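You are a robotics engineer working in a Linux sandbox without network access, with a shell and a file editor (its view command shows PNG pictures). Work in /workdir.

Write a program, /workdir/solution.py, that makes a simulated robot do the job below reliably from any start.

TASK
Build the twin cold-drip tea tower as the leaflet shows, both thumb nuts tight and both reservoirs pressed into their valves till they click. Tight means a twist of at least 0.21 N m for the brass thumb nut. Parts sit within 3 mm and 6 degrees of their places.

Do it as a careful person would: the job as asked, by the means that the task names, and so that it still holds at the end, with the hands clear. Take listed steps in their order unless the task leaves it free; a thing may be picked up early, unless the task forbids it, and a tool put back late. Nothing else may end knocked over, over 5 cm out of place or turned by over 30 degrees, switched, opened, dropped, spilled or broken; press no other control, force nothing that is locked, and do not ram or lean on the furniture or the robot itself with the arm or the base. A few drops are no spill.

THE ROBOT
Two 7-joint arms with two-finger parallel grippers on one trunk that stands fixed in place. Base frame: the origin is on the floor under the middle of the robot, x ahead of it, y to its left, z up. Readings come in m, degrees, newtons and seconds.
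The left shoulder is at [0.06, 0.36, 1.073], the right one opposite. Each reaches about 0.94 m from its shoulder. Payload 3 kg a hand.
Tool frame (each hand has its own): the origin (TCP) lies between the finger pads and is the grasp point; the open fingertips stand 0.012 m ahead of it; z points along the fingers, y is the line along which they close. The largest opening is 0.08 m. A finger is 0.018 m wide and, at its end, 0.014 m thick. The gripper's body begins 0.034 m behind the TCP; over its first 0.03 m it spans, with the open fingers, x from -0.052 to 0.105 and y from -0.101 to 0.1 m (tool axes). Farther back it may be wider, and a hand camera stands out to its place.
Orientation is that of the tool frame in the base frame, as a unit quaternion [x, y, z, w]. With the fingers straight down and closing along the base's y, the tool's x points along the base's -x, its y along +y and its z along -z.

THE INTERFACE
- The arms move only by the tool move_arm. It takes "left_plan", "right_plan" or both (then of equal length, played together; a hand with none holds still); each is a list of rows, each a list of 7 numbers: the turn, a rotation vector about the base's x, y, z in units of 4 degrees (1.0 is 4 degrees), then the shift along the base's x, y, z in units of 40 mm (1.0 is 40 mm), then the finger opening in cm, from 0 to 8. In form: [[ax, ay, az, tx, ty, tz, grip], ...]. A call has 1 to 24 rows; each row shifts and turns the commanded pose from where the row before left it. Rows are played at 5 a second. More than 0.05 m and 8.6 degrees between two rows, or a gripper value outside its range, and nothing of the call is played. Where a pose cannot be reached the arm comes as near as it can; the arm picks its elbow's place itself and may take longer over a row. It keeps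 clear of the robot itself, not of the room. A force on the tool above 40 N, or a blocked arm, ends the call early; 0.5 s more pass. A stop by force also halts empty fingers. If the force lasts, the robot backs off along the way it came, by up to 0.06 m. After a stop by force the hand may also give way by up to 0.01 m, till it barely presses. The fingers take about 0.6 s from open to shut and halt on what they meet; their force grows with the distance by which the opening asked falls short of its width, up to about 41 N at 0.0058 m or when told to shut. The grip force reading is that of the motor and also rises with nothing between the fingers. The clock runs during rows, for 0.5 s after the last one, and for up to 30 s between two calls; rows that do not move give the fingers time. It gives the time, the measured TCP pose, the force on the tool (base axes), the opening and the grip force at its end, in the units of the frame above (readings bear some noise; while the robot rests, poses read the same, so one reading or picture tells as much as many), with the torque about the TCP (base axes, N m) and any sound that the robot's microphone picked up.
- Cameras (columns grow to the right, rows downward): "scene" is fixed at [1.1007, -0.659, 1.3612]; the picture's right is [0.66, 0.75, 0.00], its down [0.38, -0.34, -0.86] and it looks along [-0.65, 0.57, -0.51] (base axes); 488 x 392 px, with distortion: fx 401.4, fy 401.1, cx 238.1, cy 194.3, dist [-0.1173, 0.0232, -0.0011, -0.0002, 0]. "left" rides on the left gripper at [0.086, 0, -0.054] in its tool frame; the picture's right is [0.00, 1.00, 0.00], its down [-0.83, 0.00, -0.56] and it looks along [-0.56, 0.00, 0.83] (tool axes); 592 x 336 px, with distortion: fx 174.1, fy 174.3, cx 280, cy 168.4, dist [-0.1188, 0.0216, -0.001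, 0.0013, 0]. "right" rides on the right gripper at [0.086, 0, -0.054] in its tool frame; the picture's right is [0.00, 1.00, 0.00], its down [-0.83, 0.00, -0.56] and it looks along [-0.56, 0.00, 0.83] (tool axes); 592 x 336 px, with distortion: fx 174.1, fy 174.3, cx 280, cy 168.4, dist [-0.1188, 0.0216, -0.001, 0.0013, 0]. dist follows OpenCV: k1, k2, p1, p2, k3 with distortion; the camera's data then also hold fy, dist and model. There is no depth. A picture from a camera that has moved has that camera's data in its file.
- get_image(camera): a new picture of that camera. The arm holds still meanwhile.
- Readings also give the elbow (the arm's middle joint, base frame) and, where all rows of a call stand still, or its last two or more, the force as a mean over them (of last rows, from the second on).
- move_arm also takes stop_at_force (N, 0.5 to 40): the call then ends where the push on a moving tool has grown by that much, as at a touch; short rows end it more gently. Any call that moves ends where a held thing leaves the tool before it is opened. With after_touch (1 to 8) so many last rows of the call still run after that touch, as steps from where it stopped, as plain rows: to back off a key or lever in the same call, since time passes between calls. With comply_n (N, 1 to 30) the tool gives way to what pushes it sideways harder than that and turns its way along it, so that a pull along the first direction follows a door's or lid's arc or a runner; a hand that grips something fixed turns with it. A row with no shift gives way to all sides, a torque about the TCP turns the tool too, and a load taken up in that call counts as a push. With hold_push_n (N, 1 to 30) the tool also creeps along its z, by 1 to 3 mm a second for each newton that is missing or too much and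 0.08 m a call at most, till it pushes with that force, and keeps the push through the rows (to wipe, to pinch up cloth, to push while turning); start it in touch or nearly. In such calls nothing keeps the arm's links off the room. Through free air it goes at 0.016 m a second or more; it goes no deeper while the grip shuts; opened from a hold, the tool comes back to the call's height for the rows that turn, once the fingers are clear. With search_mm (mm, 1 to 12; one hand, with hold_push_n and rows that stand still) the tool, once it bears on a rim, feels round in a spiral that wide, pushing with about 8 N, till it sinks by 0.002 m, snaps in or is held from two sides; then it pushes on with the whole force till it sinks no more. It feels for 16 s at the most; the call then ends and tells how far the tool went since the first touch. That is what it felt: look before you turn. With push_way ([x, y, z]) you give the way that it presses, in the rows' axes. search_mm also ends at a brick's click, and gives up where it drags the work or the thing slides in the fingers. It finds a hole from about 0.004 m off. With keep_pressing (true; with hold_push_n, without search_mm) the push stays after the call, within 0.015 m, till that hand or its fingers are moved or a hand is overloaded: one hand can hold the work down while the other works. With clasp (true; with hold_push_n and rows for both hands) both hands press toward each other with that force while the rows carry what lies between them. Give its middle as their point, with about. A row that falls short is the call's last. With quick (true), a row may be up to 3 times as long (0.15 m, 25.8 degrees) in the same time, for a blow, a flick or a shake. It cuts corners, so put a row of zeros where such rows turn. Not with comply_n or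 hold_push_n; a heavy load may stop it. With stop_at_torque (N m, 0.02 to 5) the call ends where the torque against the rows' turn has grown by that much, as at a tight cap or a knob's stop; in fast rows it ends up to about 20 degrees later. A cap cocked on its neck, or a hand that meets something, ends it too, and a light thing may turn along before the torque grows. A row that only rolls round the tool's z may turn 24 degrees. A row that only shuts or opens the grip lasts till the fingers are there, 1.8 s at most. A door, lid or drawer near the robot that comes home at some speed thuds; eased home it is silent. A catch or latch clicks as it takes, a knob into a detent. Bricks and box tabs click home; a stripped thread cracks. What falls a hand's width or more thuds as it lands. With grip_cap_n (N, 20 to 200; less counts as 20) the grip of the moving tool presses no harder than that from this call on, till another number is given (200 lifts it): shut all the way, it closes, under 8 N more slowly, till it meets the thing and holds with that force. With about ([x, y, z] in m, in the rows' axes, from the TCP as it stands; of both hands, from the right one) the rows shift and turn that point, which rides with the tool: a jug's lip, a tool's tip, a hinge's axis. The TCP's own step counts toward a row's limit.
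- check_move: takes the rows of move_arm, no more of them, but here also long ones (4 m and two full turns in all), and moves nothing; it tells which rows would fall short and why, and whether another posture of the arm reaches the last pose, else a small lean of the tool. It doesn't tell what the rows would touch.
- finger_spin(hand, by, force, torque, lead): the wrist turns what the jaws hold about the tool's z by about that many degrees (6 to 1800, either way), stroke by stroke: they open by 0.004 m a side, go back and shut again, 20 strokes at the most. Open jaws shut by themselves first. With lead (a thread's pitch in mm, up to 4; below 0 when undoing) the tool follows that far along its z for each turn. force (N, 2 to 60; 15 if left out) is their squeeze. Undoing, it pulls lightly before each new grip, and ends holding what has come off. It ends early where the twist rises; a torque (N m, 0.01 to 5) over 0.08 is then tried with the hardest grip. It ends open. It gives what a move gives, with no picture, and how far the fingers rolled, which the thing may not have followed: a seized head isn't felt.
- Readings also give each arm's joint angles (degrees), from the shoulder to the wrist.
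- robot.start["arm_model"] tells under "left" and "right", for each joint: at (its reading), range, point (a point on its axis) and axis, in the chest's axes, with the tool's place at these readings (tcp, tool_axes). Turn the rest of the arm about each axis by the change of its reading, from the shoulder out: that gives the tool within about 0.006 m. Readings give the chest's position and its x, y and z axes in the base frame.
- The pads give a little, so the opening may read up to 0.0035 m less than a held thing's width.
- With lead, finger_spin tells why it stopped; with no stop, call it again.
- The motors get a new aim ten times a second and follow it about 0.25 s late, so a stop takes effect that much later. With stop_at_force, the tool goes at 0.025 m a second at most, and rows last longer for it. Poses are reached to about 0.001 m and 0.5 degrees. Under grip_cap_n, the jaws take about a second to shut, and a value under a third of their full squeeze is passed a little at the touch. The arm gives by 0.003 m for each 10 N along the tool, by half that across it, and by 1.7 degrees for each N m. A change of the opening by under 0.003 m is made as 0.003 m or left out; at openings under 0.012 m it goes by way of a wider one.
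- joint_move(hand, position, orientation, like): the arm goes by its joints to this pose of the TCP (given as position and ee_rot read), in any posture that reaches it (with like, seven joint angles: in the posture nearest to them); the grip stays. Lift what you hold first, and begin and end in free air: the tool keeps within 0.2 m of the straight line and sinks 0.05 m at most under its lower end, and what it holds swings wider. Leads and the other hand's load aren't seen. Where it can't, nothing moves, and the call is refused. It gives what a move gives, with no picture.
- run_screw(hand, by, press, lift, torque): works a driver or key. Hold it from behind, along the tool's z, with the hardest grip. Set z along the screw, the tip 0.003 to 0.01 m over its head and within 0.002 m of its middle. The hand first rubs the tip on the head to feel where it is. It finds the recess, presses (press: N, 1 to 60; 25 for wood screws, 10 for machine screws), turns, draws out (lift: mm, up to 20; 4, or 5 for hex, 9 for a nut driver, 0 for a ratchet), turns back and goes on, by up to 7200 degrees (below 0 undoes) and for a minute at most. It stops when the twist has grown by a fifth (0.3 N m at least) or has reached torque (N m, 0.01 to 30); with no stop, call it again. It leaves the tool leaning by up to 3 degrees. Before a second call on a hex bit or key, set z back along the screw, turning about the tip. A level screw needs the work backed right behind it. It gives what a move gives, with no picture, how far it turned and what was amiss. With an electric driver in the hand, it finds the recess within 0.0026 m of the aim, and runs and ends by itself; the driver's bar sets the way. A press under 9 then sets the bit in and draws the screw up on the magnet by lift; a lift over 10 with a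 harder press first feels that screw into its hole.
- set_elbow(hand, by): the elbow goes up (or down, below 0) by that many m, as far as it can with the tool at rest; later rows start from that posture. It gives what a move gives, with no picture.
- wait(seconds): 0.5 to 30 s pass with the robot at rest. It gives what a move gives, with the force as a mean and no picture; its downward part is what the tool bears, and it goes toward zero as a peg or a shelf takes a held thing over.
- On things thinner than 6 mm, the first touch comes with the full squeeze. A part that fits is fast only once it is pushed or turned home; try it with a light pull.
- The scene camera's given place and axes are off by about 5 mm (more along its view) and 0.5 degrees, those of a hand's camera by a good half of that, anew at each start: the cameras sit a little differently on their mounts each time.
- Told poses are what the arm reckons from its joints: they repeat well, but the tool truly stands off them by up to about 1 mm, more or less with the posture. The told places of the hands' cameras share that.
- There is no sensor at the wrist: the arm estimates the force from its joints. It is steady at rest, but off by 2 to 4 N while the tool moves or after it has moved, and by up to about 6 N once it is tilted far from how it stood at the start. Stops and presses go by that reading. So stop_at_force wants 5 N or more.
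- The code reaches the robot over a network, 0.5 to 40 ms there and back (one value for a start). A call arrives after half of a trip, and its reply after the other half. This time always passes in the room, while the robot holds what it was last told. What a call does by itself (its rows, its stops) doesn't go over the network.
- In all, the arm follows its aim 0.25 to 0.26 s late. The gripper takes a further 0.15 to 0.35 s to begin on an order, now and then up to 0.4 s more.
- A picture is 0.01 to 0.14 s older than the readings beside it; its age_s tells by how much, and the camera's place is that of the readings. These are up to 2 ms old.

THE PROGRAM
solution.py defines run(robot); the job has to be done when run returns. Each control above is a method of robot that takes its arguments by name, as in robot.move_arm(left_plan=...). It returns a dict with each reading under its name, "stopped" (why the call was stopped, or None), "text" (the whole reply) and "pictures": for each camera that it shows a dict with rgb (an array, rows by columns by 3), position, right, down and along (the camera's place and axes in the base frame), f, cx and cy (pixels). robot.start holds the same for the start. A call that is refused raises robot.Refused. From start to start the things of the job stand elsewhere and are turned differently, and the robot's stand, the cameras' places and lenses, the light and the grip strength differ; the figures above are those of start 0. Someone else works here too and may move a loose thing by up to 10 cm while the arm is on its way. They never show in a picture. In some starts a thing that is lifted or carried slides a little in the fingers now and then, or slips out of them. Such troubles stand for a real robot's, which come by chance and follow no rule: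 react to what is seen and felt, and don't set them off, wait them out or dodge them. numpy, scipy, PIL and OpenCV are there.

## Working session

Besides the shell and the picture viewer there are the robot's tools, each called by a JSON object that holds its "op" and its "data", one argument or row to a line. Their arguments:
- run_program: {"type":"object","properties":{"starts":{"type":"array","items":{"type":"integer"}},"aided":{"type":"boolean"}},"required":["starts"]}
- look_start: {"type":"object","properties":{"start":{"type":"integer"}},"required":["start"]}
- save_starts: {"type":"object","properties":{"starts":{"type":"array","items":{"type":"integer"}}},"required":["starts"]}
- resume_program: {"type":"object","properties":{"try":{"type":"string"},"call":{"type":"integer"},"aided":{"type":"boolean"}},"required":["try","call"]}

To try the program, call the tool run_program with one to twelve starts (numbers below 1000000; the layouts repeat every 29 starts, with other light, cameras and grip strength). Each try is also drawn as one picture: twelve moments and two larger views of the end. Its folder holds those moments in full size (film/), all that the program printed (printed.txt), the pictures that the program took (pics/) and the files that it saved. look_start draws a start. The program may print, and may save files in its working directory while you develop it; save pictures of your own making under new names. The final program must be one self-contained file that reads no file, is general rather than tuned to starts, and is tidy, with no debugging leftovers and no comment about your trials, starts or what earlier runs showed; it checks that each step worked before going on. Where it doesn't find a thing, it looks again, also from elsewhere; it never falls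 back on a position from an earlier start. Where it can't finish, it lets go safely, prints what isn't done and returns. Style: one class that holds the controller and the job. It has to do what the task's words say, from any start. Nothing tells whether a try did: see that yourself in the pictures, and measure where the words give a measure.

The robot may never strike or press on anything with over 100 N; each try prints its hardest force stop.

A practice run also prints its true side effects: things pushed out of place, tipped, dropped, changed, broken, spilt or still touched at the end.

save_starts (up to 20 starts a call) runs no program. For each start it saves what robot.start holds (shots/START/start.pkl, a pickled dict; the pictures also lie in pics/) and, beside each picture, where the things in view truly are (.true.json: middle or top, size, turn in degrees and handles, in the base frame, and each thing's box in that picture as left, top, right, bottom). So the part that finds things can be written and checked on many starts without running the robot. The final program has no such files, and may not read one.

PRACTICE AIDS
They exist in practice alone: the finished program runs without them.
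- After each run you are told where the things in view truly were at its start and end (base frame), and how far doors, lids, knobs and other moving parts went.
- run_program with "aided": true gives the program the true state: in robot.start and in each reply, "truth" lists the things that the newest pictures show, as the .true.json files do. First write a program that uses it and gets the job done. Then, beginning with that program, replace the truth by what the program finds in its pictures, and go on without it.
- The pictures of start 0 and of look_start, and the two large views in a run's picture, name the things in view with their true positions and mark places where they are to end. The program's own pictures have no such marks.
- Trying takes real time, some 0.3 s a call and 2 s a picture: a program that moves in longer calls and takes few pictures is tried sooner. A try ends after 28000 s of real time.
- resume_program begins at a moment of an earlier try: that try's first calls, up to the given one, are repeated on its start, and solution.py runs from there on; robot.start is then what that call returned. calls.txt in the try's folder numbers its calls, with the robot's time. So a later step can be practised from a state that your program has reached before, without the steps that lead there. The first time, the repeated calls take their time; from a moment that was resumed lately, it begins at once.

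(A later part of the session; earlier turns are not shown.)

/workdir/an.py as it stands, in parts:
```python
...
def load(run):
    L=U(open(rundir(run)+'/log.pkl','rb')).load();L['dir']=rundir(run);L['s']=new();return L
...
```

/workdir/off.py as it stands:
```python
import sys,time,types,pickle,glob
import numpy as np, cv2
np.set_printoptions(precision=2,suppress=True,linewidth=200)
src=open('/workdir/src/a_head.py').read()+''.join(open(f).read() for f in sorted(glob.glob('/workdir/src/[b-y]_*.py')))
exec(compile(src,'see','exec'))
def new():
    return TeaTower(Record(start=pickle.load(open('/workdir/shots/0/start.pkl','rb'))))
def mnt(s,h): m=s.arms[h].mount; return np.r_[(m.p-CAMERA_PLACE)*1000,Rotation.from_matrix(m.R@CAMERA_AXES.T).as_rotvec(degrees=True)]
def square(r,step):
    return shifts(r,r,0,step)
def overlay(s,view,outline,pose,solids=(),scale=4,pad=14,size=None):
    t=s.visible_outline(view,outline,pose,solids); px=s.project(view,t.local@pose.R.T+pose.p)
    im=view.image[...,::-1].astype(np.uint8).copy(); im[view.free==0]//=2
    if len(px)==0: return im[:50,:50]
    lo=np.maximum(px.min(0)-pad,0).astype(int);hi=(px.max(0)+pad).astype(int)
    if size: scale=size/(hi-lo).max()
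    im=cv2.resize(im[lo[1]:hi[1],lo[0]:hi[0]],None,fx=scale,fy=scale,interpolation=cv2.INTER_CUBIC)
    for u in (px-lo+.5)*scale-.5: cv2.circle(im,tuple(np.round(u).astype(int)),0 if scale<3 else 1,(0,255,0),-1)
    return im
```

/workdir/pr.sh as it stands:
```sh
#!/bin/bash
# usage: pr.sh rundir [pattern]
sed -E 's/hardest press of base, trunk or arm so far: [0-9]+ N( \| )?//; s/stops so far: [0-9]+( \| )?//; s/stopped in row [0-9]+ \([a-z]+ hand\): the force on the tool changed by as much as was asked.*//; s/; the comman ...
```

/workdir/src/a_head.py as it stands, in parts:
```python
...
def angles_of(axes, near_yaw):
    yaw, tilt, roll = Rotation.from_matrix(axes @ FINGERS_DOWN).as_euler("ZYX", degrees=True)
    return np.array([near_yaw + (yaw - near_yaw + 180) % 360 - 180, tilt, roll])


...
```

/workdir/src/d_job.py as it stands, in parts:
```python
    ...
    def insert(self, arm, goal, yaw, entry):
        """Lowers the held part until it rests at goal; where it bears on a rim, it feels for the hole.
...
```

```bash
cd /workdir; for r in 024_start62 024_start41; do echo == $r; ./pr.sh $r 'TAKE|Setback|!TRUTH|!goal|!ASK|TWIST|NUT|SURVEY|#[0-9]+ [a-z_]+:'; done
```

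```text
== 024_start62
SURVEY #33 tower [521.2 -57.7 766. ] 1.49 lid(327,-6|0.85) lid(324,154|0.77) rese(709,-100|0.58) rese(291,-124|0.54) valv(708,53|0.88) valv(444,68|0.91) nut(587,-187|0.93) nut(810,-105|0.83) shel(644,262|1.00) shel(642,175|1.00) s
TAKE #33 t43 real82 beaker right [ 800. -180.  806.] tilt 24 along 0 aside 0 roll 0 yaws 186 40 gap 18.3 
TAKE #58 t90 real152 beaker right [ 278. -211.  806.] tilt 24 along 0 aside 0 roll 0 yaws 42 107 gap 3.4 
TAKE #84 t124 real217 shelf left [642. 175. 767.] tilt 0 along 35 aside 0 roll 0 yaws -1 2 gap 4.5 
TAKE #133 t204 real360 brew glass left [534.  63. 832.] tilt 0 along 0 aside 0 roll 0 yaws -52 -40 gap 20.0 
TAKE #161 t242 real435 brew glass left [618.  59. 832.] tilt 0 along 0 aside 0 roll 0 yaws -60 -41 gap 21.1 
TAKE #190 t281 real520 filter right [ 668. -198.  805.] tilt 0 along 0 aside 0 roll 0 yaws 27 36 gap 5.0 
TAKE #220 t323 real588 filter right [ 454. -174.  804.] tilt 0 along 0 aside 0 roll 0 yaws 61 35 gap 5.0 
TAKE #249 t361 real663 spacer right [701. -30. 832.] tilt 16 along 0 aside 0 roll 0 yaws 59 41 gap 7.7 
TAKE #281 t407 real747 spacer right [763. -43. 832.] tilt -16 along 0 aside 0 roll 0 yaws 108 28 gap 7.7 
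TAKE #314 t454 real830 shelf left [644. 262. 766.] tilt -22 along -45 aside 5 roll -4 yaws -181 -179 gap 4.5 
TAKE #356 t521 real967 nut right [ 587. -187.  757.] tilt 16 along 0 aside 0 roll 0 yaws -54 40 gap 6.9 
TAKE #384 t561 real1034 nut right [ 409.  -61. 1000.] tilt 0 along 0 aside 0 roll 0 yaws 41 41 gap 6.0 
   #392 finger_spin: fingers rolled: 1000.0 | strokes: 7
   #394 finger_spin: fingers rolled: 900.0 | strokes: 6
   #396 finger_spin: fingers rolled: 281.0 | strokes: 4 | stopped: the twist at the wrist rose to the torque asked for
  TWIST -0.12 [0.0, 0.15, -0.02, -0.04, 0.22, 0.15, 0.34, 0.39, 0.28, 0.27, -0.03, 0.15, 0.34, 0.43, 0.31, 0.21, 0.14, 0.04, 0.01, -0.16, -0.01, -0.06, 0.04]
   #421 finger_spin: fingers rolled: 2.0 | strokes: 2 | stopped: the twist at the wrist rose to the torque asked for
  TWIST 0.05 [0.1, 0.18, 0.15, 0.09, 0.08, 0.11, 0.36, 0.49, 0.44, 0.3, 0.29, 0.3, 0.33, 0.17, 0.12, 0.27, 0.21, 0.13, 0.05, 0.26, 0.12, 0.26, 0.21]
   #446 finger_spin: fingers rolled: 2.0 | strokes: 2 | stopped: the twist at the wrist rose to the torque asked for
  TWIST -0.04 [-0.06, -0.02, 0.1, 0.26, 0.01, 0.04, 0.46, 0.27, 0.24, 0.27, 0.19, 0.23, 0.34, 0.14, 0.11, 0.09, 0.05, 0.27, -0.02, 0.09, 0.03, -0.01, 0.03]
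   #471 finger_spin: fingers rolled: 1.0 | strokes: 2 | stopped: the twist at the wrist rose to the torque asked for
  TWIST -0.13 [0.08, -0.02, 0.08, 0.03, 0.17, 0.33, 0.28, 0.27, 0.17, 0.29, 0.38, 0.3, 0.2, 0.38, -0.09, 0.15, 0.11, 0.13, 0.02, -0.13, -0.05, -0.1, -0.03]
  NUT short 0.2 z 989.0 False
TAKE #497 t874 real1822 nut right [409. -61. 991.] tilt 0 along 0 aside 0 roll 0 yaws 1 41 gap 6.0 
   #506 finger_spin: fingers rolled: 23.0 | strokes: 2 | stopped: the twist at the wrist rose to the torque asked for
  TWIST -0.24 [0.12, 0.1, 0.21, 0.1, 0.19, 0.3, 0.27, 0.37, 0.19, 0.24, 0.27, 0.16, 0.08, 0.04, 0.19, 0.07, 0.08, 0.04, -0.03, -0.14, -0.27, 0.05, 0.12]
   #531 finger_spin: fingers rolled: 1.0 | strokes: 2 | stopped: the twist at the wrist rose to the torque asked for
  TWIST 0.36 [0.06, -0.16, -0.03, -0.01, 0.06, 0.2, 0.26, 0.37, 0.32, 0.43, 0.13]
  NUT short 0.0 z 990.1 True
TAKE #545 t947 real1989 nut right [ 810. -105.  757.] tilt 32 along 0 aside 0 roll 0 yaws -77 -4 gap 6.3 
TAKE #574 t982 real2056 nut right [ 633.  -55. 1000.] tilt 0 along 0 aside 0 roll 0 yaws 28 28 gap 6.0 
   #582 finger_spin: fingers rolled: 1000.0 | strokes: 7
   #584 finger_spin: fingers rolled: 900.0 | strokes: 6
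   #586 finger_spin: fingers rolled: 365.0 | strokes: 6 | stopped: the twist at the wrist rose to the torque asked for
  TWIST -0.08 [0.05, 0.1, 0.13, 0.05, -0.08, -0.09, 0.22, 0.19, 0.37, 0.33, 0.31, 0.34, 0.34, -0.05, 0.06, 0.1, 0.24, 0.14, 0.07, 0.11, -0.14, -0.17, 0.0]
   #611 finger_spin: fingers rolled: 1.0 | strokes: 2 | stopped: the twist at the wrist rose to the torque asked for
  TWIST 0.31 [-0.04, -0.01, 0.1, 0.1, 0.08, 0.06, 0.21, 0.36, 0.36, 0.4, 0.31, 0.03]
  NUT short 0.2 z 989.3 True
TAKE #626 t1215 real2735 valve left [444.  68. 792.] tilt 0 along 0 aside 0 roll 0 yaws -49 -45 gap 4.0 
TAKE #656 t1260 real2844 valve left [708.  53. 792.] tilt 16 along 0 aside 0 roll 0 yaws 27 -40 gap 4.9 
TAKE #683 t1297 real2899 reservoir left [ 291. -124.  824.] tilt 0 along 0 aside 0 roll 0 yaws -36 -45 gap 20.7 
   #705 move_arm: heard: snap | 
TAKE #709 t1334 real2994 reservoir right [ 709. -100.  822.] tilt -24 along 0 aside 0 roll 0 yaws 158 39 gap 18.4 
   #732 move_arm: heard: snap | 
TAKE #736 t1380 real3109 lid right [327.  -6. 767.] tilt 0 along 0 aside 0 roll 0 yaws 5 36 gap 10.0 
TAKE #760 t1410 real3187 lid left [324. 154. 768.] tilt 32 along 0 aside 0 roll 0 yaws -38 -92 gap 11.4 
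== 024_start41
SURVEY #34 tower [543.4 -72.7 766. ] -0.88 lid(363,157|0.80) lid(445,247|0.83) rese(339,-163|0.75) rese(742,-150|0.70) valv(491,45|0.92) valv(777,57|0.93) nut(828,-68|0.87) nut(488,139|0.83) shel(682,249|0.99) shel(693,164|0.99) s
TAKE #34 t45 real97 beaker right [ 607. -192.  806.] tilt 24 along 0 aside 0 roll 0 yaws 21 37 gap 18.1 
TAKE #59 t109 real175 beaker right [359. -30. 807.] tilt 8 along 0 aside 0 roll 0 yaws 92 -43 gap 5.6 
TAKE #87 t149 real276 shelf left [693. 164. 766.] tilt 0 along 35 aside 0 roll 0 yaws 7 -1 gap 4.3 
TAKE #132 t239 real455 brew glass left [689.  41. 832.] tilt 0 along 0 aside 0 roll 0 yaws -59 -44 gap 20.7 
TAKE #161 t292 real544 brew glass left [581.  33. 832.] tilt 0 along 0 aside 0 roll 0 yaws -68 -40 gap 21.4 
TAKE #189 t330 real630 filter left [373.  46. 805.] tilt 0 along 0 aside 0 roll 0 yaws -45 -44 gap 5.0 
TAKE #218 t386 real716 filter right [ 849. -221.  804.] tilt -8 along 0 aside 0 roll 0 yaws -14 29 gap 5.5 
TAKE #248 t430 real802 spacer left [718. -24. 833.] tilt 0 along 0 aside 0 roll 0 yaws -2 -36 gap 5.0 
TAKE #281 t491 real899 spacer right [ 814. -158.  832.] tilt 0 along 0 aside 0 roll 0 yaws 15 38 gap 5.0 
   #294 move_arm: stopped in row 4 (right hand): the held thing left the tool
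Setback: the spacer slipped out of the fingers.
SURVEY #312 tower [543.9 -73.1 766. ] -1.1 lid(364,157|0.78) lid(445,247|0.84) rese(742,-150|0.72) rese(339,-163|0.65) valv(777,57|0.91) valv(491,45|0.94) nut(828,-68|0.91) nut(488,139|0.84) shel(682,249|0.99) spac(814,-158|0.89)
TAKE #312 t523 real980 spacer right [ 814. -158.  833.] tilt 0 along 0 aside 0 roll 0 yaws 15 38 gap 5.0 
TAKE #345 t594 real1105 reservoir right [ 742. -150.  822.] tilt 16 along 0 aside 0 roll 0 yaws -27 49 gap 14.3 spot [581.  33. 844.]
TAKE #365 t638 real1174 shelf left [682. 249. 766.] tilt -10 along -45 aside 0 roll 0 yaws 7 -1 gap 3.5 
TAKE #406 t700 real1295 nut left [488. 139. 757.] tilt 0 along 0 aside 0 roll 0 yaws -43 -49 gap 6.0 
TAKE #433 t733 real1364 nut left [ 432.  -72. 1000.] tilt 0 along 0 aside 0 roll 0 yaws -49 -49 gap 6.0 
   #441 finger_spin: fingers rolled: 1090.0 | strokes: 7
   #443 finger_spin: fingers rolled: 930.0 | strokes: 6
   #445 finger_spin: fingers rolled: 164.0 | strokes: 4 | stopped: the twist at the wrist rose to the torque asked for
  TWIST -0.06 [-0.03, -0.03, -0.02, 0.0, 0.01, 0.03, 0.26, 0.23, 0.29, 0.18, 0.15, 0.13, 0.08, 0.07, 0.04, 0.08, -0.03, 0.01, -0.03, -0.1, -0.12, -0.06, 0.02]
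   #470 finger_spin: fingers rolled: 1.0 | strokes: 2 | stopped: the twist at the wrist rose to the torque asked for
  TWIST -0.03 [-0.05, -0.05, -0.09, -0.06, -0.08, -0.1, 0.18, 0.12, 0.12, 0.18, 0.12, 0.13, 0.08, 0.06, 0.18, 0.12, 0.04, 0.1, -0.05, -0.05, -0.16, -0.14, -0.11]
   #495 finger_spin: fingers rolled: 1.0 | strokes: 2 | stopped: the twist at the wrist rose to the torque asked for
  TWIST 0.07 [-0.02, -0.1, -0.1, -0.04, 0.0, 0.09, 0.28, 0.21, 0.21, 0.16, 0.21, 0.18, 0.05, 0.06, 0.14, 0.23, 0.08, 0.12, 0.17, 0.1, -0.04, -0.15, -0.13]
   #520 finger_spin: fingers rolled: 1.0 | strokes: 2 | stopped: the twist at the wrist rose to the torque asked for
  TWIST -0.13 [0.02, 0.03, -0.02, -0.04, -0.02, 0.05, 0.26, 0.26, 0.26, 0.34, 0.24, 0.11, 0.05, 0.15, 0.17, 0.06, -0.12, 0.04, 0.06, -0.18, -0.19, -0.23, -0.11]
  NUT short 3.0 z 991.9 False
TAKE #546 t1034 real2163 nut left [432. -72. 994.] tilt 0 along 0 aside 0 roll 0 yaws -49 -49 gap 6.0 
   #556 finger_spin: fingers rolled: 0.0 | strokes: 0 | stopped: the jaws are shut, and hold nothing
  TWIST 0.00 [-0.1, -0.1, -0.12, -0.12, -0.12, -0.11, -0.12, -0.11, -0.12, -0.11, -0.11, -0.12, -0.12, -0.11, -0.11, -0.12, -0.11, -0.11, -0.11, -0.11, -0.11, -0.11, -0.11]
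   #581 finger_spin: fingers rolled: 0.0 | strokes: 0 | stopped: the jaws are shut, and hold nothing
  TWIST -0.00 [-0.12, -0.11, -0.12, -0.12, -0.12, -0.11, -0.12, -0.12, -0.12, -0.11, -0.12, -0.12, -0.11, -0.11, -0.11, -0.11, -0.11, -0.12, -0.12, -0.12, -0.12, -0.12, -0.12]
   #606 finger_spin: fingers rolled: 0.0 | strokes: 0 | stopped: the jaws are shut, and hold nothing
  TWIST 0.01 [-0.12, -0.12, -0.12, -0.11, -0.11, -0.11, -0.11, -0.12, -0.11, -0.12, -0.12, -0.11, -0.11, -0.11, -0.12, -0.11, -0.11, -0.11, -0.11, -0.11, -0.11, -0.11, -0.11]
   #631 finger_spin: fingers rolled: 0.0 | strokes: 0 | stopped: the jaws are shut, and hold nothing
  TWIST 0.01 [-0.11, -0.11, -0.11, -0.11, -0.11, -0.11, -0.11, -0.11, -0.11, -0.11, -0.11, -0.11, -0.11, -0.11, -0.11, -0.11, -0.1, -0.11, -0.11, -0.11, -0.1, -0.1, -0.1]
   #656 finger_spin: fingers rolled: 0.0 | strokes: 0 | stopped: the jaws are shut, and hold nothing
  TWIST 0.01 [-0.1, -0.1, -0.1, -0.1, -0.1, -0.1, -0.1, -0.1, -0.1, -0.1, -0.1, -0.09, -0.09, -0.09, -0.09, -0.09, -0.09, -0.09, -0.09, -0.09, -0.08, -0.09, -0.09]
   #681 finger_spin: fingers rolled: 0.0 | strokes: 0 | stopped: the jaws are shut, and hold nothing
  TWIST 0.01 [-0.09, -0.09, -0.09, -0.09, -0.08, -0.08, -0.08, -0.08, -0.08, -0.08, -0.09, -0.08, -0.09, -0.08, -0.08, -0.08, -0.08, -0.08, -0.08, -0.08, -0.08, -0.08, -0.08]
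  NUT short 3.9 z 1045.6 False
TAKE #707 t1199 real2426 nut left [432. -72. 994.] tilt 0 along 0 aside 0 roll 0 yaws -49 -49 gap 6.0 
   #715 finger_spin: fingers rolled: 0.0 | strokes: 0 | stopped: the jaws are shut, and hold nothing
  TWIST -0.00 [0.03, 0.03, 0.02, 0.02, 0.03, 0.02, 0.03, 0.02, 0.03, 0.02, 0.02, 0.02, 0.02, 0.02, 0.02, 0.02, 0.02, 0.02, 0.02, 0.02, 0.03, 0.03, -0.1]
   #740 finger_spin: fingers rolled: 0.0 | strokes: 0 | stopped: the jaws are shut, and hold nothing
  TWIST 0.00 [-0.1, -0.1, -0.1, -0.09, -0.1, -0.1, -0.1, -0.09, -0.1, -0.09, -0.1, -0.09, -0.09, -0.09, -0.1, -0.1, -0.1, -0.1, -0.1, -0.1, -0.09, -0.09, -0.09]
   #765 finger_spin: fingers rolled: 0.0 | strokes: 0 | stopped: the jaws are shut, and hold nothing
  TWIST -0.00 [-0.08, -0.08, -0.09, -0.08, -0.08, -0.09, -0.09, -0.09, -0.09, -0.09, -0.09, -0.09, -0.09, -0.08, -0.08, -0.08, -0.08, -0.09, -0.09, -0.08, -0.08, -0.09, -0.08]
   #790 finger_spin: fingers rolled: 0.0 | strokes: 0 | stopped: the jaws are shut, and hold nothing
  TWIST -0.00 [-0.08, -0.09, -0.09, -0.08, -0.09, -0.09, -0.09, -0.09, -0.09, -0.09, -0.09, -0.08, -0.08, -0.09, -0.08, -0.09, -0.08, -0.09, -0.08, -0.09, -0.09, -0.09, -0.08]
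   #815 finger_spin: fingers rolled: 0.0 | strokes: 0 | stopped: the jaws are shut, and hold nothing
  TWIST 0.00 [-0.08, -0.08, -0.08, -0.08, -0.08, -0.08, -0.08, -0.08, -0.08, -0.08, -0.08, -0.08, -0.08, -0.08, -0.09, -0.08, -0.08, -0.08, -0.08, -0.08, -0.08, -0.08, -0.08]
   #840 finger_spin: fingers rolled: 0.0 | strokes: 0 | stopped: the jaws are shut, and hold nothing
  TWIST -0.00 [-0.09, -0.09, -0.08, -0.08, -0.09, -0.09, -0.09, -0.08, -0.09, -0.08, -0.08, -0.08, -0.09, -0.09, -0.09, -0.09, -0.09, -0.09, -0.09, -0.09, -0.09, -0.09, -0.1]
  NUT short 5.0 z 1047.2 False
TAKE #866 t1360 real2653 nut right [828. -68. 758.] tilt 44 along 0 aside 0 roll 0 yaws -95 -34 gap 7.2 
TAKE #895 t1401 real2720 nut right [ 656.  -75. 1000.] tilt 0 along 0 aside 0 roll 0 yaws 26 26 gap 6.0 
   #903 finger_spin: fingers rolled: 1000.0 | strokes: 7
   #905 finger_spin: fingers rolled: 900.0 | strokes: 6
   #907 finger_spin: fingers rolled: 307.0 | strokes: 4 | stopped: the twist at the wrist rose to the torque asked for
  TWIST 0.01 [-0.06, -0.01, -0.05, -0.2, -0.17, -0.16, 0.09, 0.2, 0.13, 0.14, 0.16, 0.1, 0.09, 0.12, 0.18, 0.08, 0.08, -0.01, -0.04, -0.01, -0.19, -0.1, -0.11]
   #932 finger_spin: fingers rolled: 2.0 | strokes: 2 | stopped: the twist at the wrist rose to the torque asked for
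  TWIST -0.06 [-0.05, -0.09, 0.01, -0.08, -0.13, -0.05, 0.19, 0.24, 0.14, 0.04, 0.1, -0.04, 0.08, 0.06, 0.1, -0.13, -0.01, -0.03, -0.03, -0.13, -0.12, -0.24, -0.1]
   #957 finger_spin: fingers rolled: 2.0 | strokes: 2 | stopped: the twist at the wrist rose to the torque asked for
  TWIST 0.00 [-0.09, -0.13, -0.05, -0.03, -0.1, 0.0, 0.2, 0.07, 0.16, 0.15, 0.12, 0.13, 0.17, 0.08, 0.13, 0.07, 0.01, -0.04, -0.01, -0.06, -0.15, -0.09, -0.03]
   #982 finger_spin: fingers rolled: 155.0 | strokes: 6 | stopped: the twist at the wrist rose to the torque asked for
  TWIST -0.07 [0.04, -0.02, -0.12, -0.04, -0.02, 0.06, 0.19, 0.25, 0.12, 0.12, 0.08, 0.1, 0.16, 0.09, -0.1, -0.14, -0.11, -0.04, -0.06, 0.0, -0.12, -0.21, -0.05]
  NUT short 0.0 z 988.8 False
TAKE #1008 t1746 real3621 nut right [656. -75. 990.] tilt 0 along 0 aside 0 roll 0 yaws 2 26 gap 6.0 
   #1017 finger_spin: fingers rolled: 18.0 | strokes: 2 | stopped: the twist at the wrist rose to the torque asked for
  TWIST -0.04 [-0.04, -0.04, -0.1, -0.11, -0.12, -0.02, 0.2, 0.25, 0.16, 0.2, 0.06, 0.11, 0.18, 0.14, -0.08, 0.06, 0.03, 0.03, -0.08, -0.1, -0.12, -0.2, -0.1]
   #1042 finger_spin: fingers rolled: 2.0 | strokes: 2 | stopped: the twist at the wrist rose to the torque asked for
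  TWIST 0.32 [0.0, -0.08, -0.12, -0.05, -0.06, 0.04, 0.22, 0.23, 0.19, 0.31, 0.29, 0.0]
  NUT short 0.3 z 990.7 True
TAKE #1057 t1829 real3806 valve left [777.  57. 792.] tilt -8 along 0 aside 0 roll 0 yaws -35 -40 gap 4.5 
TAKE #1087 t1876 real3932 valve left [491.  45. 792.] tilt -8 along 0 aside 0 roll 0 yaws -52 -44 gap 4.5 
TAKE #1114 t1913 real4019 reservoir left [581.  33. 844.] tilt 0 along 0 aside 0 roll 0 yaws -68 -40 gap 22.4 
   #1136 move_arm: heard: snap | 
TAKE #1140 t1949 real4145 reservoir right [ 339. -163.  823.] tilt 0 along 0 aside 0 roll 0 yaws 35 33 gap 25.0 
   #1165 move_arm: the right tool went since the first touch: [0.0017, 0.0016, -0.0116] | stopped in row 2 (right hand): it sank and bears again, or is held from two sides
   !goal moved [4.05 3.23 0.  ]
   #1169 move_arm: heard: snap | 
TAKE #1173 t1998 real4314 lid left [445. 247. 767.] tilt 0 along 0 aside 0 roll 0 yaws -48 -44 gap 10.0 
TAKE #1198 t2032 real4383 lid left [364. 157. 768.] tilt 24 along 0 aside 0 roll 0 yaws -34 -100 gap 11.2 
```

View /workdir/runs/024_start41/film.png

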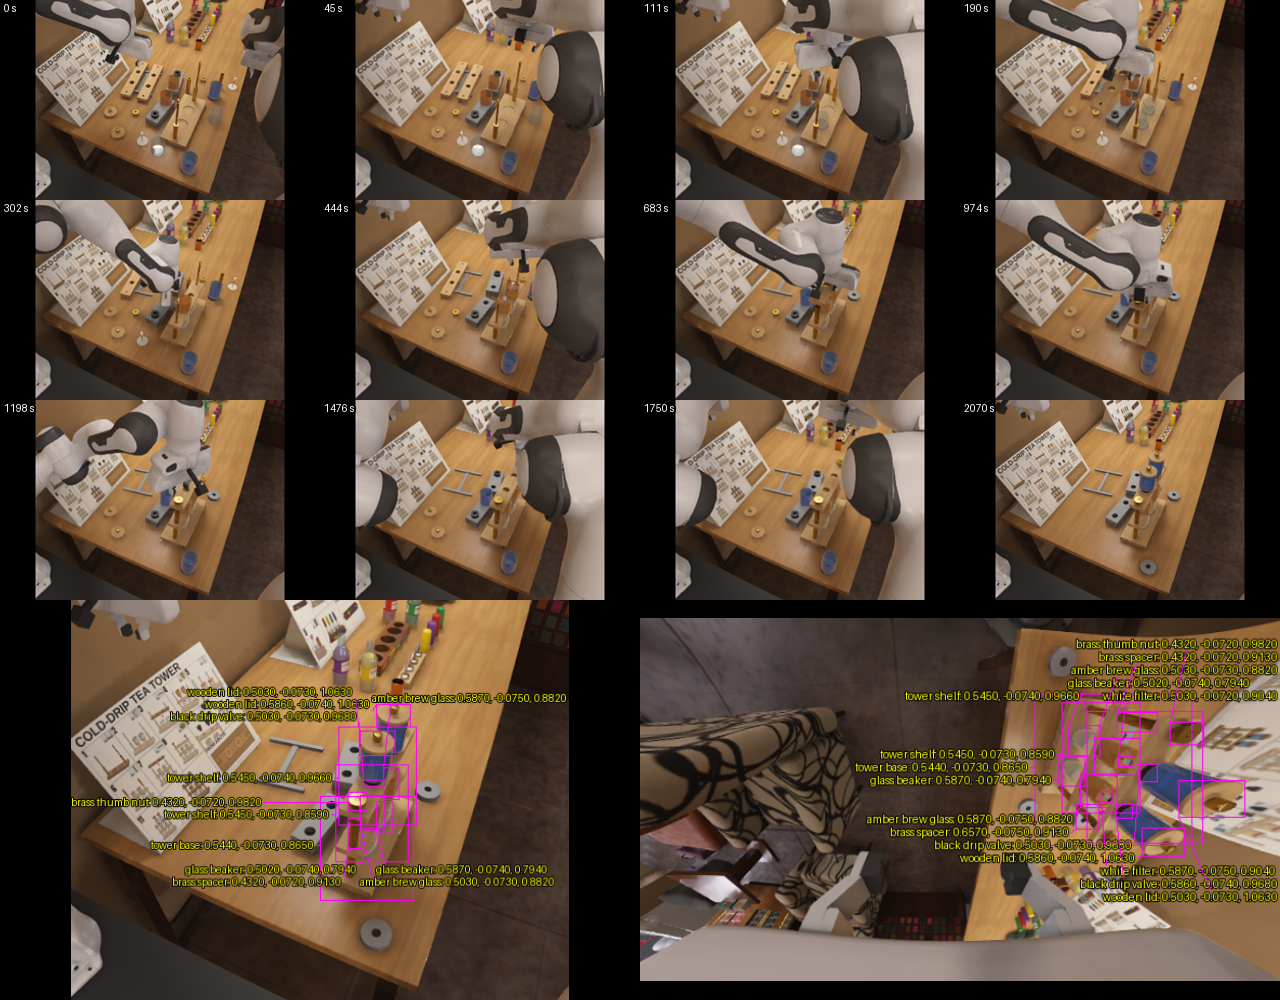

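```bash
cd /workdir; W=200 ./pr.sh 024_start41 | awk '/TAKE #433/,/#581/' | grep -v TWIST | head -70; cat > /tmp/c.py <<'EOF'
import sys;sys.path.insert(0,'/workdir')
from an import *
L=load(sys.argv[1]);a,b=int(sys.argv[2]),int(sys.argv[3]);h=sys.argv[4]
for n,name,k,r in L['calls']:
    if a<=n<=b:
        R=Rotation.from_quat(r[h+'_ee_rot']).as_matrix()
        print(n,name,len(k.get(h+'_plan',[])),'t%.1f'%r['t'],np.array(r[h+'_position'])*1e3,angles_of(R,0),'F',r[h+'_wrist_force'],'M',r[h+'_moment'],'w%.1f'%(r[h+'_grip_width']*1e3),r[h+'_grasp_force'],r.get('heard') or '',r['stopped'] or '')
EOF
python /tmp/c.py 024_start41 438 500 left | cut -c1-220
```

```text
TAKE #433 t733 real1364 nut left [ 432.  -72. 1000.] tilt 0 along 0 aside 0 roll 0 yaws -49 -49 gap 6.0 
     approach.locate #435 p [431.6 -71.1 999.4] d [-0.5  1.  -0.1] [-0. -0.  0.] q0.92 n56
     is_there     #435 p [431.6 -71.1 999.4] d [ 0. -0. -0.] [-0. -0. -0.] q0.92 n56
     approach.locate #437 p [431.7 -71.  999.2] d [ 0.1  0.1 -0.3] [-0.01  0.   -0.  ] q0.90 n140
     is_there     #437 p [431.8 -71.  999. ] d [ 0.1 -0.  -0.1] [-0.01  0.    0.  ] q0.92 n87
   lower #439 1028.2->998.2 at 997.8  F [0.7, 0.9, 0.5] M [-0.01, -0.02, 0.01] w48.7
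     is_there     #440 p [432.  -71.  998.9] d [ 0.2  0.  -0.3] [-0.  0. -0.] q0.87 n104
   #441 finger_spin: fingers rolled: 1090.0 | strokes: 7
   #443 finger_spin: fingers rolled: 930.0 | strokes: 6
   #445 finger_spin: fingers rolled: 164.0 | strokes: 4 | stopped: the twist at the wrist rose to the torque asked for
   fingers 0.0 -> 29.0 gf 30.3
   fingers 39.0 -> 38.4 gf 0.0
   #470 finger_spin: fingers rolled: 1.0 | strokes: 2 | stopped: the twist at the wrist rose to the torque asked for
   fingers 0.0 -> 29.2 gf 30.3
   fingers 39.0 -> 39.3 gf 0.0
   #495 finger_spin: fingers rolled: 1.0 | strokes: 2 | stopped: the twist at the wrist rose to the torque asked for
   fingers 0.0 -> 29.0 gf 30.2
   fingers 39.0 -> 38.6 gf 0.1
   #520 finger_spin: fingers rolled: 1.0 | strokes: 2 | stopped: the twist at the wrist rose to the torque asked for
   fingers 0.0 -> 29.0 gf 30.2
   fingers 39.0 -> 39.5 gf 0.0
  NUT short 3.0 z 991.9 False
   fingers 39.0 -> 39.5 gf 0.1
TAKE #546 t1034 real2163 nut left [432. -72. 994.] tilt 0 along 0 aside 0 roll 0 yaws -49 -49 gap 6.0 
     approach.locate #550 p [430.  -72.7 993.3] d [-2.1 -0.7 -0.2] [0. 0. 0.] q0.88 n69
     is_there     #550 p [430.1 -72.7 993.1] d [ 0.   0.1 -0.1] [0. 0. 0.] q0.90 n70
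     approach.locate #552 p [430.  -72.6 993. ] d [ 0.   0.1 -0.3] [0. 0. 0.] q0.91 n137
     is_there     #552 p [430.  -72.6 992.9] d [-0.   0.1 -0.1] [0. 0. 0.] q0.85 n66
   lower #554 1022.0->992.0 at 1044.5  F [0.4, 1.2, 1.2] M [-0.13, -0.02, 0.04] w49.6
     is_there     #555 p [429.9 -72.4 992.6] d [-0.1  0.2 -0.4] [ 0. -0. -0.] q0.92 n82
   #556 finger_spin: fingers rolled: 0.0 | strokes: 0 | stopped: the jaws are shut, and hold nothing
   fingers 0.0 -> 0.0 gf 23.7
   fingers 39.0 -> 39.1 gf 0.1
   #581 finger_spin: fingers rolled: 0.0 | strokes: 0 | stopped: the jaws are shut, and hold nothing
438 move_arm 1 t737.8 [ 432.5  -71.6 1027.8] [-49.29   0.05   0.1 ] F [-0.1, 1.4, 0.9] M [-0.12, -0.05, -0.06] w48.7 0.0  
439 move_arm 7 t739.8 [432.6 -71.5 998. ] [-49.29   0.05   0.1 ] F [0.7, 0.9, 0.5] M [-0.01, -0.02, 0.01] w48.7 0.1  
441 finger_spin 0 t805.7 [432.3 -72.3 994.9] [120.25   0.71  -0.14] F [0.0, 1.1, 0.1] M [-0.07, -0.13, 0.01] w44.3 0.1  
443 finger_spin 0 t868.9 [432.3 -72.  991.5] [94.3   0.79  0.68] F [0.0, -0.6, -0.4] M [0.07, -0.09, -0.07] w44.3 0.0  
445 finger_spin 0 t903.1 [432.3 -72.4 991.4] [-88.86  -0.81  -0.49] F [1.0, 0.6, -0.4] M [-0.09, 0.05, -0.11] w44.3 0.0  the twist at the wrist rose to the torque asked for
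447 move_arm 2 t904.1 [432.3 -72.4 991.4] [-90.4   -0.81  -0.48] F [1.0, -0.1, 0.2] M [0.04, 0.02, -0.03] w44.3 0.0  
448 move_arm 2 t905.0 [432.3 -72.4 991.4] [-91.94  -0.82  -0.47] F [1.1, 0.4, 0.2] M [-0.06, 0.01, -0.03] w44.3 0.0  
449 move_arm 2 t906.0 [432.3 -72.4 991.4] [-93.72  -0.83  -0.46] F [1.0, 0.2, 0.0] M [-0.09, 0.07, -0.02] w44.3 0.1  
450 move_arm 2 t906.9 [432.3 -72.4 991.4] [-95.1   -0.75  -0.53] F [0.0, 0.4, -0.6] M [-0.13, -0.1, 0.0] w44.3 0.1  
451 move_arm 2 t907.8 [432.3 -72.4 991.4] [-96.64  -0.76  -0.52] F [1.1, 1.7, -0.4] M [-0.16, 0.02, 0.01] w44.3 0.0  
452 move_arm 3 t909.4 [432.2 -72.4 991.4] [-96.48  -0.83  -0.28] F [0.9, 1.7, -0.1] M [-0.16, -0.07, 0.03] w29.0 30.3  
453 move_arm 2 t910.3 [432.2 -72.3 991.5] [-97.38  -0.74  -0.2 ] F [-0.6, 3.0, 1.6] M [-0.26, -0.14, 0.26] w29.0 29.8  
454 move_arm 2 t911.3 [432.2 -72.1 991.6] [-99.08  -1.09  -0.48] F [-0.8, 3.3, 1.4] M [-0.16, 0.12, 0.23] w29.2 29.9  
455 move_arm 2 t912.2 [432.2 -72.  991.6] [-100.55   -1.01   -0.39] F [0.2, 0.8, -0.8] M [0.02, 0.04, 0.29] w29.2 30.1  
456 move_arm 2 t913.1 [432.2 -71.9 991.6] [-102.18   -1.02   -0.38] F [-0.4, 0.3, -1.6] M [-0.03, -0.23, 0.18] w29.4 29.7  
457 move_arm 2 t914.1 [432.3 -71.8 991.6] [-103.64   -0.93   -0.3 ] F [0.2, -0.8, 0.3] M [-0.09, -0.13, 0.15] w29.4 29.3  
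458 move_arm 2 t915.0 [432.3 -71.8 991.6] [-104.95   -1.01   -0.19] F [1.3, 0.9, -0.1] M [-0.05, 0.11, 0.13] w29.4 30.1  
459 move_arm 2 t916.0 [432.2 -72.  991.6] [-106.67   -0.58   -0.57] F [0.5, -0.4, 0.2] M [-0.1, -0.24, 0.08] w29.4 29.7  
460 move_arm 2 t916.9 [432.2 -72.1 991.6] [-108.3    -0.56   -0.4 ] F [-0.2, 1.1, 0.7] M [-0.21, -0.2, 0.07] w29.4 29.5  
461 move_arm 2 t917.9 [432.2 -72.  991.6] [-109.69   -0.56   -0.4 ] F [-0.1, 2.6, 1.5] M [-0.04, 0.16, 0.04] w29.4 30.0  
462 move_arm 2 t918.8 [432.3 -71.9 991.7] [-111.51   -0.66   -0.45] F [0.7, 1.3, -0.6] M [-0.29, 0.01, 0.08] w29.4 30.1  
463 move_arm 2 t919.8 [432.2 -72.  991.7] [-112.84   -0.67   -0.44] F [-0.7, 1.8, 0.7] M [-0.15, 0.11, -0.03] w29.2 30.0  
464 move_arm 2 t920.7 [432.2 -71.9 991.7] [-114.33   -0.74   -0.34] F [1.6, 0.1, 1.1] M [-0.18, -0.11, 0.01] w29.2 30.1  
465 move_arm 2 t921.6 [432.2 -71.9 991.7] [-115.99   -0.74   -0.33] F [0.2, 1.2, -0.3] M [-0.13, 0.04, -0.03] w29.0 29.3  
466 move_arm 2 t922.6 [432.2 -71.9 991.7] [-117.58   -0.71   -0.16] F [-0.5, 2.3, 0.0] M [-0.35, -0.2, -0.1] w29.0 30.3  
467 move_arm 2 t923.5 [432.3 -71.8 991.7] [-118.92   -0.91   -0.27] F [-1.1, 2.8, -0.3] M [-0.27, -0.11, -0.12] w28.8 29.7  
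468 move_arm 2 t924.5 [432.2 -72.  991.7] [-120.82   -0.7    -0.4 ] F [-1.3, 3.2, 0.4] M [-0.22, -0.17, -0.06] w28.6 30.0  
469 move_arm 3 t926.0 [432.2 -72.  991.7] [-120.82   -0.7    -0.4 ] F [-0.5, 2.0, 0.6] M [-0.2, -0.03, 0.02] w38.4 0.0  
470 finger_spin 0 t938.3 [432.3 -71.8 991.8] [-128.3    -0.77    0.01] F [0.5, 0.2, 0.9] M [-0.11, -0.13, 0.02] w44.5 0.1  the twist at the wrist rose to the torque asked for
472 move_arm 2 t939.3 [432.4 -71.8 991.8] [-129.84   -0.66    0.07] F [0.8, 0.4, 0.6] M [-0.06, 0.06, -0.05] w44.5 0.1  
473 move_arm 2 t940.2 [432.4 -71.8 991.8] [-131.23   -0.77    0.03] F [0.5, 0.6, 0.6] M [-0.09, -0.01, -0.05] w44.5 0.1  
474 move_arm 2 t941.1 [432.4 -71.9 991.8] [-132.97   -0.72   -0.06] F [0.9, 1.4, 0.9] M [-0.12, -0.01, -0.09] w44.5 0.0  
475 move_arm 2 t942.1 [432.3 -71.9 991.8] [-134.31   -0.72   -0.06] F [0.5, 1.2, -0.1] M [-0.15, -0.04, -0.06] w44.5 0.1  
476 move_arm 2 t943.0 [432.3 -71.9 991.7] [-135.84   -0.72   -0.05] F [-0.5, 2.5, -0.4] M [-0.27, -0.07, -0.08] w44.5 0.0  
477 move_arm 3 t944.6 [432.3 -71.9 991.7] [-135.84   -0.72   -0.05] F [1.2, 0.4, -0.3] M [-0.18, -0.04, -0.1] w29.2 30.3  
478 move_arm 2 t945.5 [432.4 -71.8 991.7] [-136.93   -0.72   -0.04] F [1.5, 0.1, 0.1] M [-0.05, 0.16, 0.18] w29.2 30.2  
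479 move_arm 2 t946.5 [432.3 -71.8 991.7] [-138.53   -0.72   -0.03] F [2.0, -0.6, 0.4] M [-0.17, 0.19, 0.12] w29.2 30.3  
480 move_arm 2 t947.4 [432.4 -71.8 991.7] [-140.01   -0.72   -0.02] F [1.5, 0.3, -0.5] M [-0.36, -0.04, 0.12] w29.4 30.4  
481 move_arm 2 t948.4 [432.4 -71.8 991.7] [-141.46   -0.72   -0.01] F [-0.9, 1.6, 0.8] M [0.0, -0.04, 0.18] w29.4 29.4  
482 move_arm 2 t949.3 [432.5 -71.8 991.7] [-143.06   -0.72   -0.  ] F [0.0, 2.5, 1.8] M [-0.17, -0.05, 0.12] w29.4 29.8  
483 move_arm 2 t950.2 [432.5 -71.7 991.7] [-144.36   -0.72    0.01] F [-0.4, 1.8, 1.4] M [0.06, 0.02, 0.13] w29.4 30.0  
484 move_arm 2 t951.2 [432.5 -71.7 991.7] [-146.06   -0.61    0.05] F [1.5, -1.1, 0.5] M [-0.1, -0.11, 0.08] w29.4 29.7  
485 move_arm 2 t952.1 [432.6 -71.7 991.7] [-147.48   -0.61    0.06] F [0.5, 0.4, 0.5] M [-0.01, 0.04, 0.06] w29.4 30.1  
486 move_arm 2 t953.1 [432.6 -71.7 991.7] [-149.15   -0.61    0.07] F [0.8, 1.3, 0.0] M [-0.24, 0.07, 0.18] w29.2 30.4  
487 move_arm 2 t954.0 [432.6 -71.7 991.7] [-150.68   -0.61    0.08] F [1.4, -0.2, -0.7] M [-0.16, 0.01, 0.12] w29.2 30.0  
488 move_arm 2 t955.0 [432.6 -71.7 991.7] [-152.23   -0.61    0.08] F [1.4, 0.0, -0.3] M [-0.31, -0.14, 0.04] w29.0 29.6  
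489 move_arm 2 t955.9 [432.6 -71.8 991.7] [-153.65   -0.61    0.09] F [-0.3, 1.6, 1.8] M [0.07, 0.07, 0.1] w29.0 29.1  
490 move_arm 2 t956.8 [432.5 -71.8 991.7] [-155.4    -0.61    0.1 ] F [-0.5, 3.7, 1.7] M [-0.19, 0.11, -0.05] w28.8 29.9  
491 move_arm 2 t957.8 [432.5 -71.8 991.7] [-156.68   -0.61    0.11] F [1.0, -0.6, -0.7] M [-0.22, -0.1, -0.05] w28.6 29.8  
492 move_arm 2 t958.7 [432.4 -71.9 991.7] [-158.21   -0.49    0.14] F [1.2, 1.0, -0.7] M [-0.35, -0.2, -0.16] w28.3 30.3  
493 move_arm 2 t959.7 [432.4 -71.9 991.7] [-159.85   -0.49    0.15] F [-0.5, 3.9, 2.3] M [-0.25, 0.11, -0.14] w28.1 29.7  
494 move_arm 3 t961.2 [432.4 -71.9 991.8] [-159.85   -0.49    0.15] F [0.9, 1.7, -0.2] M [-0.25, 0.05, -0.11] w39.3 0.0  
495 finger_spin 0 t973.6 [432.9 -71.7 991.8] [-162.28   -0.6     0.14] F [-0.1, 0.6, 0.0] M [-0.16, -0.02, 0.01] w44.3 0.0  the twist at the wrist rose to the torque asked for
497 move_arm 2 t974.6 [433.  -71.7 991.8] [-163.79   -0.6     0.15] F [1.0, 1.2, 0.1] M [-0.17, 0.06, -0.02] w44.3 0.0  
498 move_arm 2 t975.5 [432.9 -71.8 991.8] [-165.07   -0.6     0.15] F [0.2, 0.8, -0.3] M [-0.16, 0.01, -0.1] w44.3 0.1  
499 move_arm 2 t976.5 [433.  -71.8 991.8] [-166.56   -0.58    0.05] F [0.7, 0.8, -0.1] M [-0.17, 0.03, -0.1] w44.3 0.0  
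500 move_arm 2 t977.4 [433.  -71.8 991.8] [-168.07   -0.58    0.05] F [0.5, 2.2, -0.1] M [-0.37, 0.02, -0.04] w44.3 0.1  
```

```bash
cd /workdir; python /tmp/c.py 024_start41 540 558 left | cut -c1-220; python /tmp/c.py 024_start41 703 716 left | cut -c1-220; python - <<'EOF'
import sys;sys.path.insert(0,'/workdir')
from an import *
L=load('024_start41')
for l in L['log']:
    if l['what']=='look' and (436<l['id']<560 or 700<l['id']<716): print(l['id'],l['by'],'sent',l['sent'][0]*1e3,l['sent'][1],'got',l['got'][0]*1e3,l['got'][1],l['joints'],l['elbow'])
for n,name,k,r in L['calls']:
    if 545<=n<=555: print(n,name,np.array(k.get('left_plan',[[0]*7])).sum(0)*[4,4,4,40,40,40,0],r['left_joint angles'],{a:b for a,b in r.items() if not a.startswith(('left','right','chest'))})
EOF
```

```text
540 move_arm 2 t1027.5 [432.4 -72.3 992.1] [132.82  -0.41  -0.07] F [1.3, 1.0, 0.0] M [-0.21, 0.11, 0.06] w29.0 30.0  
541 move_arm 2 t1028.5 [432.3 -72.3 992.1] [131.33  -0.41  -0.07] F [0.6, -0.2, 0.1] M [-0.06, 0.07, -0.18] w28.8 29.8  
542 move_arm 2 t1029.4 [432.3 -72.3 992.1] [129.84  -0.56  -0.12] F [0.6, 1.1, 0.0] M [0.0, -0.14, -0.19] w28.6 28.9  
543 move_arm 2 t1030.4 [432.3 -72.3 992.1] [128.2   -0.56  -0.11] F [0.9, 0.3, 0.3] M [0.01, -0.09, -0.23] w28.6 28.4  
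544 move_arm 3 t1031.7 [432.3 -72.3 992.1] [128.2   -0.56  -0.11] F [0.9, 0.5, 0.3] M [-0.06, -0.03, -0.11] w39.5 0.0  
545 move_arm 3 t1032.8 [432.3 -72.3 992.1] [128.2   -0.56  -0.11] F [1.0, 0.4, 0.4] M [-0.06, -0.01, -0.1] w39.5 0.1  
546 move_arm 3 t1034.0 [ 432.6  -71.8 1021.9] [128.3   -0.41  -0.06] F [0.4, 0.5, -1.9] M [-0.12, 0.01, -0.07] w39.5 0.0  
547 move_arm 1 t1035.4 [ 432.7  -72.  1037. ] [128.2   -0.41  -0.06] F [1.2, 0.1, -0.8] M [-0.03, 0.01, -0.17] w49.6 0.0  
548 move_arm 24 t1038.5 [ 433.7  -71.2 1075.6] [56.36 -0.15 -0.21] F [0.0, 1.7, 0.5] M [-0.16, -0.06, 0.05] w49.6 0.1  
549 move_arm 2 t1039.4 [ 432.9  -72.1 1075.6] [56.46 -0.21  0.15] F [0.4, 1.4, 1.2] M [-0.2, -0.03, -0.03] w49.6 0.1  
551 move_arm 17 t1040.2 [ 432.1  -72.5 1075. ] [56.46 -0.1  -0.05] F [1.6, 1.6, 0.3] M [-0.25, 0.18, -0.09] w49.6 0.1  
553 move_arm 14 t1041.1 [ 432.2  -72.  1075.3] [56.46 -0.21  0.15] F [1.4, 1.7, 0.5] M [-0.26, 0.17, -0.09] w49.6 0.1  
554 move_arm 6 t1042.8 [ 432.   -71.9 1044.7] [56.46 -0.31  0.09] F [0.4, 1.2, 1.2] M [-0.13, -0.02, 0.04] w49.6 0.1  
556 finger_spin 0 t1046.1 [ 432.1  -71.8 1044.8] [56.46 -0.21  0.15] F [0.3, 1.1, 1.1] M [-0.16, -0.04, 0.04] w0.0 23.3  the jaws are shut, and hold nothing
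558 move_arm 2 t1047.1 [ 431.6  -70.8 1045.9] [56.46 -0.16  0.05] F [0.5, 0.4, 0.7] M [-0.18, -0.05, -0.1] w0.0 23.5  
703 move_arm 2 t1194.1 [ 431.7  -70.9 1045.8] [56.46  0.25  0.26] F [0.2, 0.2, 0.4] M [-0.11, -0.07, -0.08] w0.0 23.0  
704 move_arm 2 t1195.0 [ 431.7  -70.9 1045.8] [56.46  0.25  0.26] F [0.3, 0.3, 0.5] M [-0.11, -0.05, -0.08] w0.0 22.6  
705 move_arm 3 t1196.8 [ 431.7  -70.9 1045.8] [56.46  0.25  0.26] F [0.3, 0.1, 0.4] M [-0.1, -0.05, -0.08] w39.1 0.1  
706 move_arm 3 t1197.9 [ 431.7  -70.9 1045.8] [56.46  0.25  0.26] F [0.2, 0.3, 0.4] M [-0.11, -0.06, -0.08] w39.1 0.1  
707 move_arm 4 t1199.2 [ 431.6  -70.2 1075.6] [56.46  0.25  0.26] F [0.6, 1.4, 0.0] M [-0.21, -0.04, 0.05] w39.1 0.1  
708 move_arm 13 t1200.6 [ 431.8  -69.1 1076.9] [55.95  0.35  0.32] F [0.7, 1.0, 0.1] M [-0.16, -0.02, -0.04] w48.9 0.1  
710 move_arm 17 t1201.5 [ 431.8  -69.1 1077. ] [55.95  0.35  0.32] F [0.7, 0.9, 0.1] M [-0.15, -0.02, -0.04] w48.9 0.0  
712 move_arm 14 t1202.3 [ 431.8  -69.1 1077. ] [55.95  0.35  0.32] F [0.7, 1.0, 0.2] M [-0.16, -0.01, -0.04] w48.9 0.1  
713 move_arm 6 t1204.0 [ 431.2  -69.7 1046.8] [55.95  0.35  0.32] F [-0.3, 0.7, -0.6] M [-0.19, -0.03, 0.02] w48.9 0.0  
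715 finger_spin 0 t1207.3 [ 431.3  -69.6 1046.5] [56.46  0.35  0.32] F [0.6, 0.9, -0.2] M [-0.2, 0.02, -0.05] w0.0 23.6  the jaws are shut, and hold nothing
437 approach sent [ 431.61  -71.11 1038.44] [-49.26   0.     0.  ] got [ 431.76  -71.25 1038.58] [-49.34   0.01  -0.01] [35.3, 5.9, 14.3, 116.3, -1.8, 58.0, 1.2] [0.1391, 0.2789, 1.3789]
440 approach sent [431.75 -71.01 998.15] [-49.26   0.     0.  ] got [431.69 -71.02 997.88] [-49.32   0.02   0.02] [35.4, 8.6, 14.3, 119.1, -2.8, 52.6, 1.8] [0.1511, 0.2698, 1.3729]
442 tighten sent [431.69 -71.02 994.74] [120.25   0.71  -0.14] got [431.93 -72.42 994.55] [120.25   0.77  -0.04] [12.8, 10.5, 37.6, 119.8, -8.1, 51.4, -184.8] [0.1671, 0.284, 1.3719]
444 tighten sent [431.93 -72.42 991.34] [94.3   0.79  0.68] got [431.64 -71.86 991.25] [94.3   0.91  0.73] [2.0, 13.1, 48.7, 119.6, -11.1, 52.0, -208.9] [0.182, 0.294, 1.3689]
446 tighten sent [431.64 -71.86 991.24] [271.14  -0.81  -0.49] got [431.64 -71.68 991.27] [271.06  -0.84  -0.48] [20.6, 10.0, 29.3, 119.7, -5.2, 51.3, -36.2] [0.164, 0.2782, 1.3721]
471 tighten sent [431.64 -71.68 991.64] [231.7   -0.77   0.01] got [431.98 -71.07 991.78] [231.67  -0.78   0.01] [17.3, 10.4, 32.8, 119.6, -6.2, 51.7, -74.9] [0.166, 0.28, 1.371]
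496 tighten sent [431.98 -71.07 991.64] [197.72  -0.6    0.14] got [432.58 -71.21 991.63] [197.74  -0.62   0.17] [14.3, 11.0, 35.9, 119.3, -7.4, 52.2, -108.0] [0.17, 0.282, 1.371]
521 tighten sent [432.58 -71.21 991.84] [159.85  -0.36  -0.05] got [432.58 -71.89 991.88] [159.85  -0.38   0.11] [10.8, 11.7, 39.7, 119.0, -9.1, 52.6, -144.6] [0.174, 0.2848, 1.37]
550 approach sent [ 432.12  -72.07 1132.5 ] [-49.26   0.     0.  ] got [ 432.35  -71.85 1075.34] [56.41 -0.09  0.03] [-11.3, 94.6, 119.5, 106.3, -86.0, 119.8, -208.8] [0.3862, 0.3519, 1.088]
552 approach sent [ 430.03  -72.75 1032.27] [-49.26   0.     0.  ] got [ 431.41  -72.3  1074.74] [56.42 -0.03  0.02] [-8.9, 98.6, 122.6, 106.4, -89.6, 123.7, -208.5] [0.3859, 0.3409, 1.0688]
555 approach sent [430.04 -72.64 992.  ] [-49.26   0.     0.  ] got [ 431.04  -71.56 1044.72] [56.37 -0.14  0.01] [-12.1, 98.8, 118.1, 109.1, -89.5, 119.6, -208.6] [0.3858, 0.355, 1.0632]
557 tighten sent [ 431.04  -71.56 1044.64] [56.37 -0.14  0.01] got [ 431.12  -71.56 1044.69] [56.38 -0.13  0.01] [-12.1, 98.8, 118.1, 109.1, -89.5, 119.6, -208.6] [0.3858, 0.355, 1.0632]
709 approach sent [ 432.12  -72.07 1133.36] [-49.26   0.     0.  ] got [ 430.99  -68.8  1076.3 ] [55.96  0.53  0.28] [-9.4, 98.7, 122.8, 106.6, -88.9, 123.5, -208.9] [0.3861, 0.3441, 1.0689]
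711 approach sent [ 429.5   -73.02 1033.04] [-49.26   0.     0.  ] got [ 430.99  -68.8  1076.31] [55.96  0.53  0.27] [-9.4, 98.7, 122.8, 106.6, -88.9, 123.5, -208.9] [0.3861, 0.3441, 1.0689]
714 approach sent [429.62 -72.89 992.65] [-49.26   0.     0.  ] got [ 430.51  -69.6  1046.12] [55.95  0.52  0.26] [-12.2, 99.3, 118.7, 109.4, -89.2, 119.8, -209.0] [0.3859, 0.3569, 1.061]
545 move_arm [0. 0. 0. 0. 0. 0. 0.] [7.6, 12.3, 43.2, 118.9, -10.6, 53.0, -175.1] {'stopped': None, 't': 1032.8}
546 move_arm [ 0.  0.  0.  0.  0. 30.  0.] [6.7, 9.5, 44.0, 117.1, -8.0, 56.7, -176.9] {'stopped': None, 't': 1034.0}
547 move_arm [ 0.    0.    0.    0.    0.   15.26  0.  ] [6.4, 8.2, 44.3, 116.0, -6.8, 58.7, -177.7] {'stopped': None, 't': 1035.4}
548 move_arm [  -0.21    0.14 -177.61   -0.46   -0.19   95.37    0.  ] [-11.5, 94.7, 119.6, 106.5, -86.2, 119.7, -208.8] {'stopped': None, 't': 1038.5}
549 move_arm [0. 0. 0. 0. 0. 0. 0.] [-11.3, 94.6, 119.5, 106.3, -86.0, 119.8, -208.8] {'stopped': None, 't': 1039.4}
551 move_arm [  -0.03    0.08 -105.68   -2.31   -0.9   -43.07    0.  ] [-8.9, 98.6, 122.6, 106.4, -89.6, 123.7, -208.5] {'stopped': None, 't': 1040.2}
553 move_arm [  -0.02    0.02 -105.68   -1.37   -0.34  -52.75    0.  ] [-8.9, 98.6, 122.6, 106.3, -89.6, 123.7, -208.5] {'stopped': None, 't': 1041.1}
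554 move_arm [  0.   0.   0.   0.   0. -30.   0.] [-12.1, 98.8, 118.1, 109.1, -89.5, 119.6, -208.6] {'stopped': None, 't': 1042.8}
```

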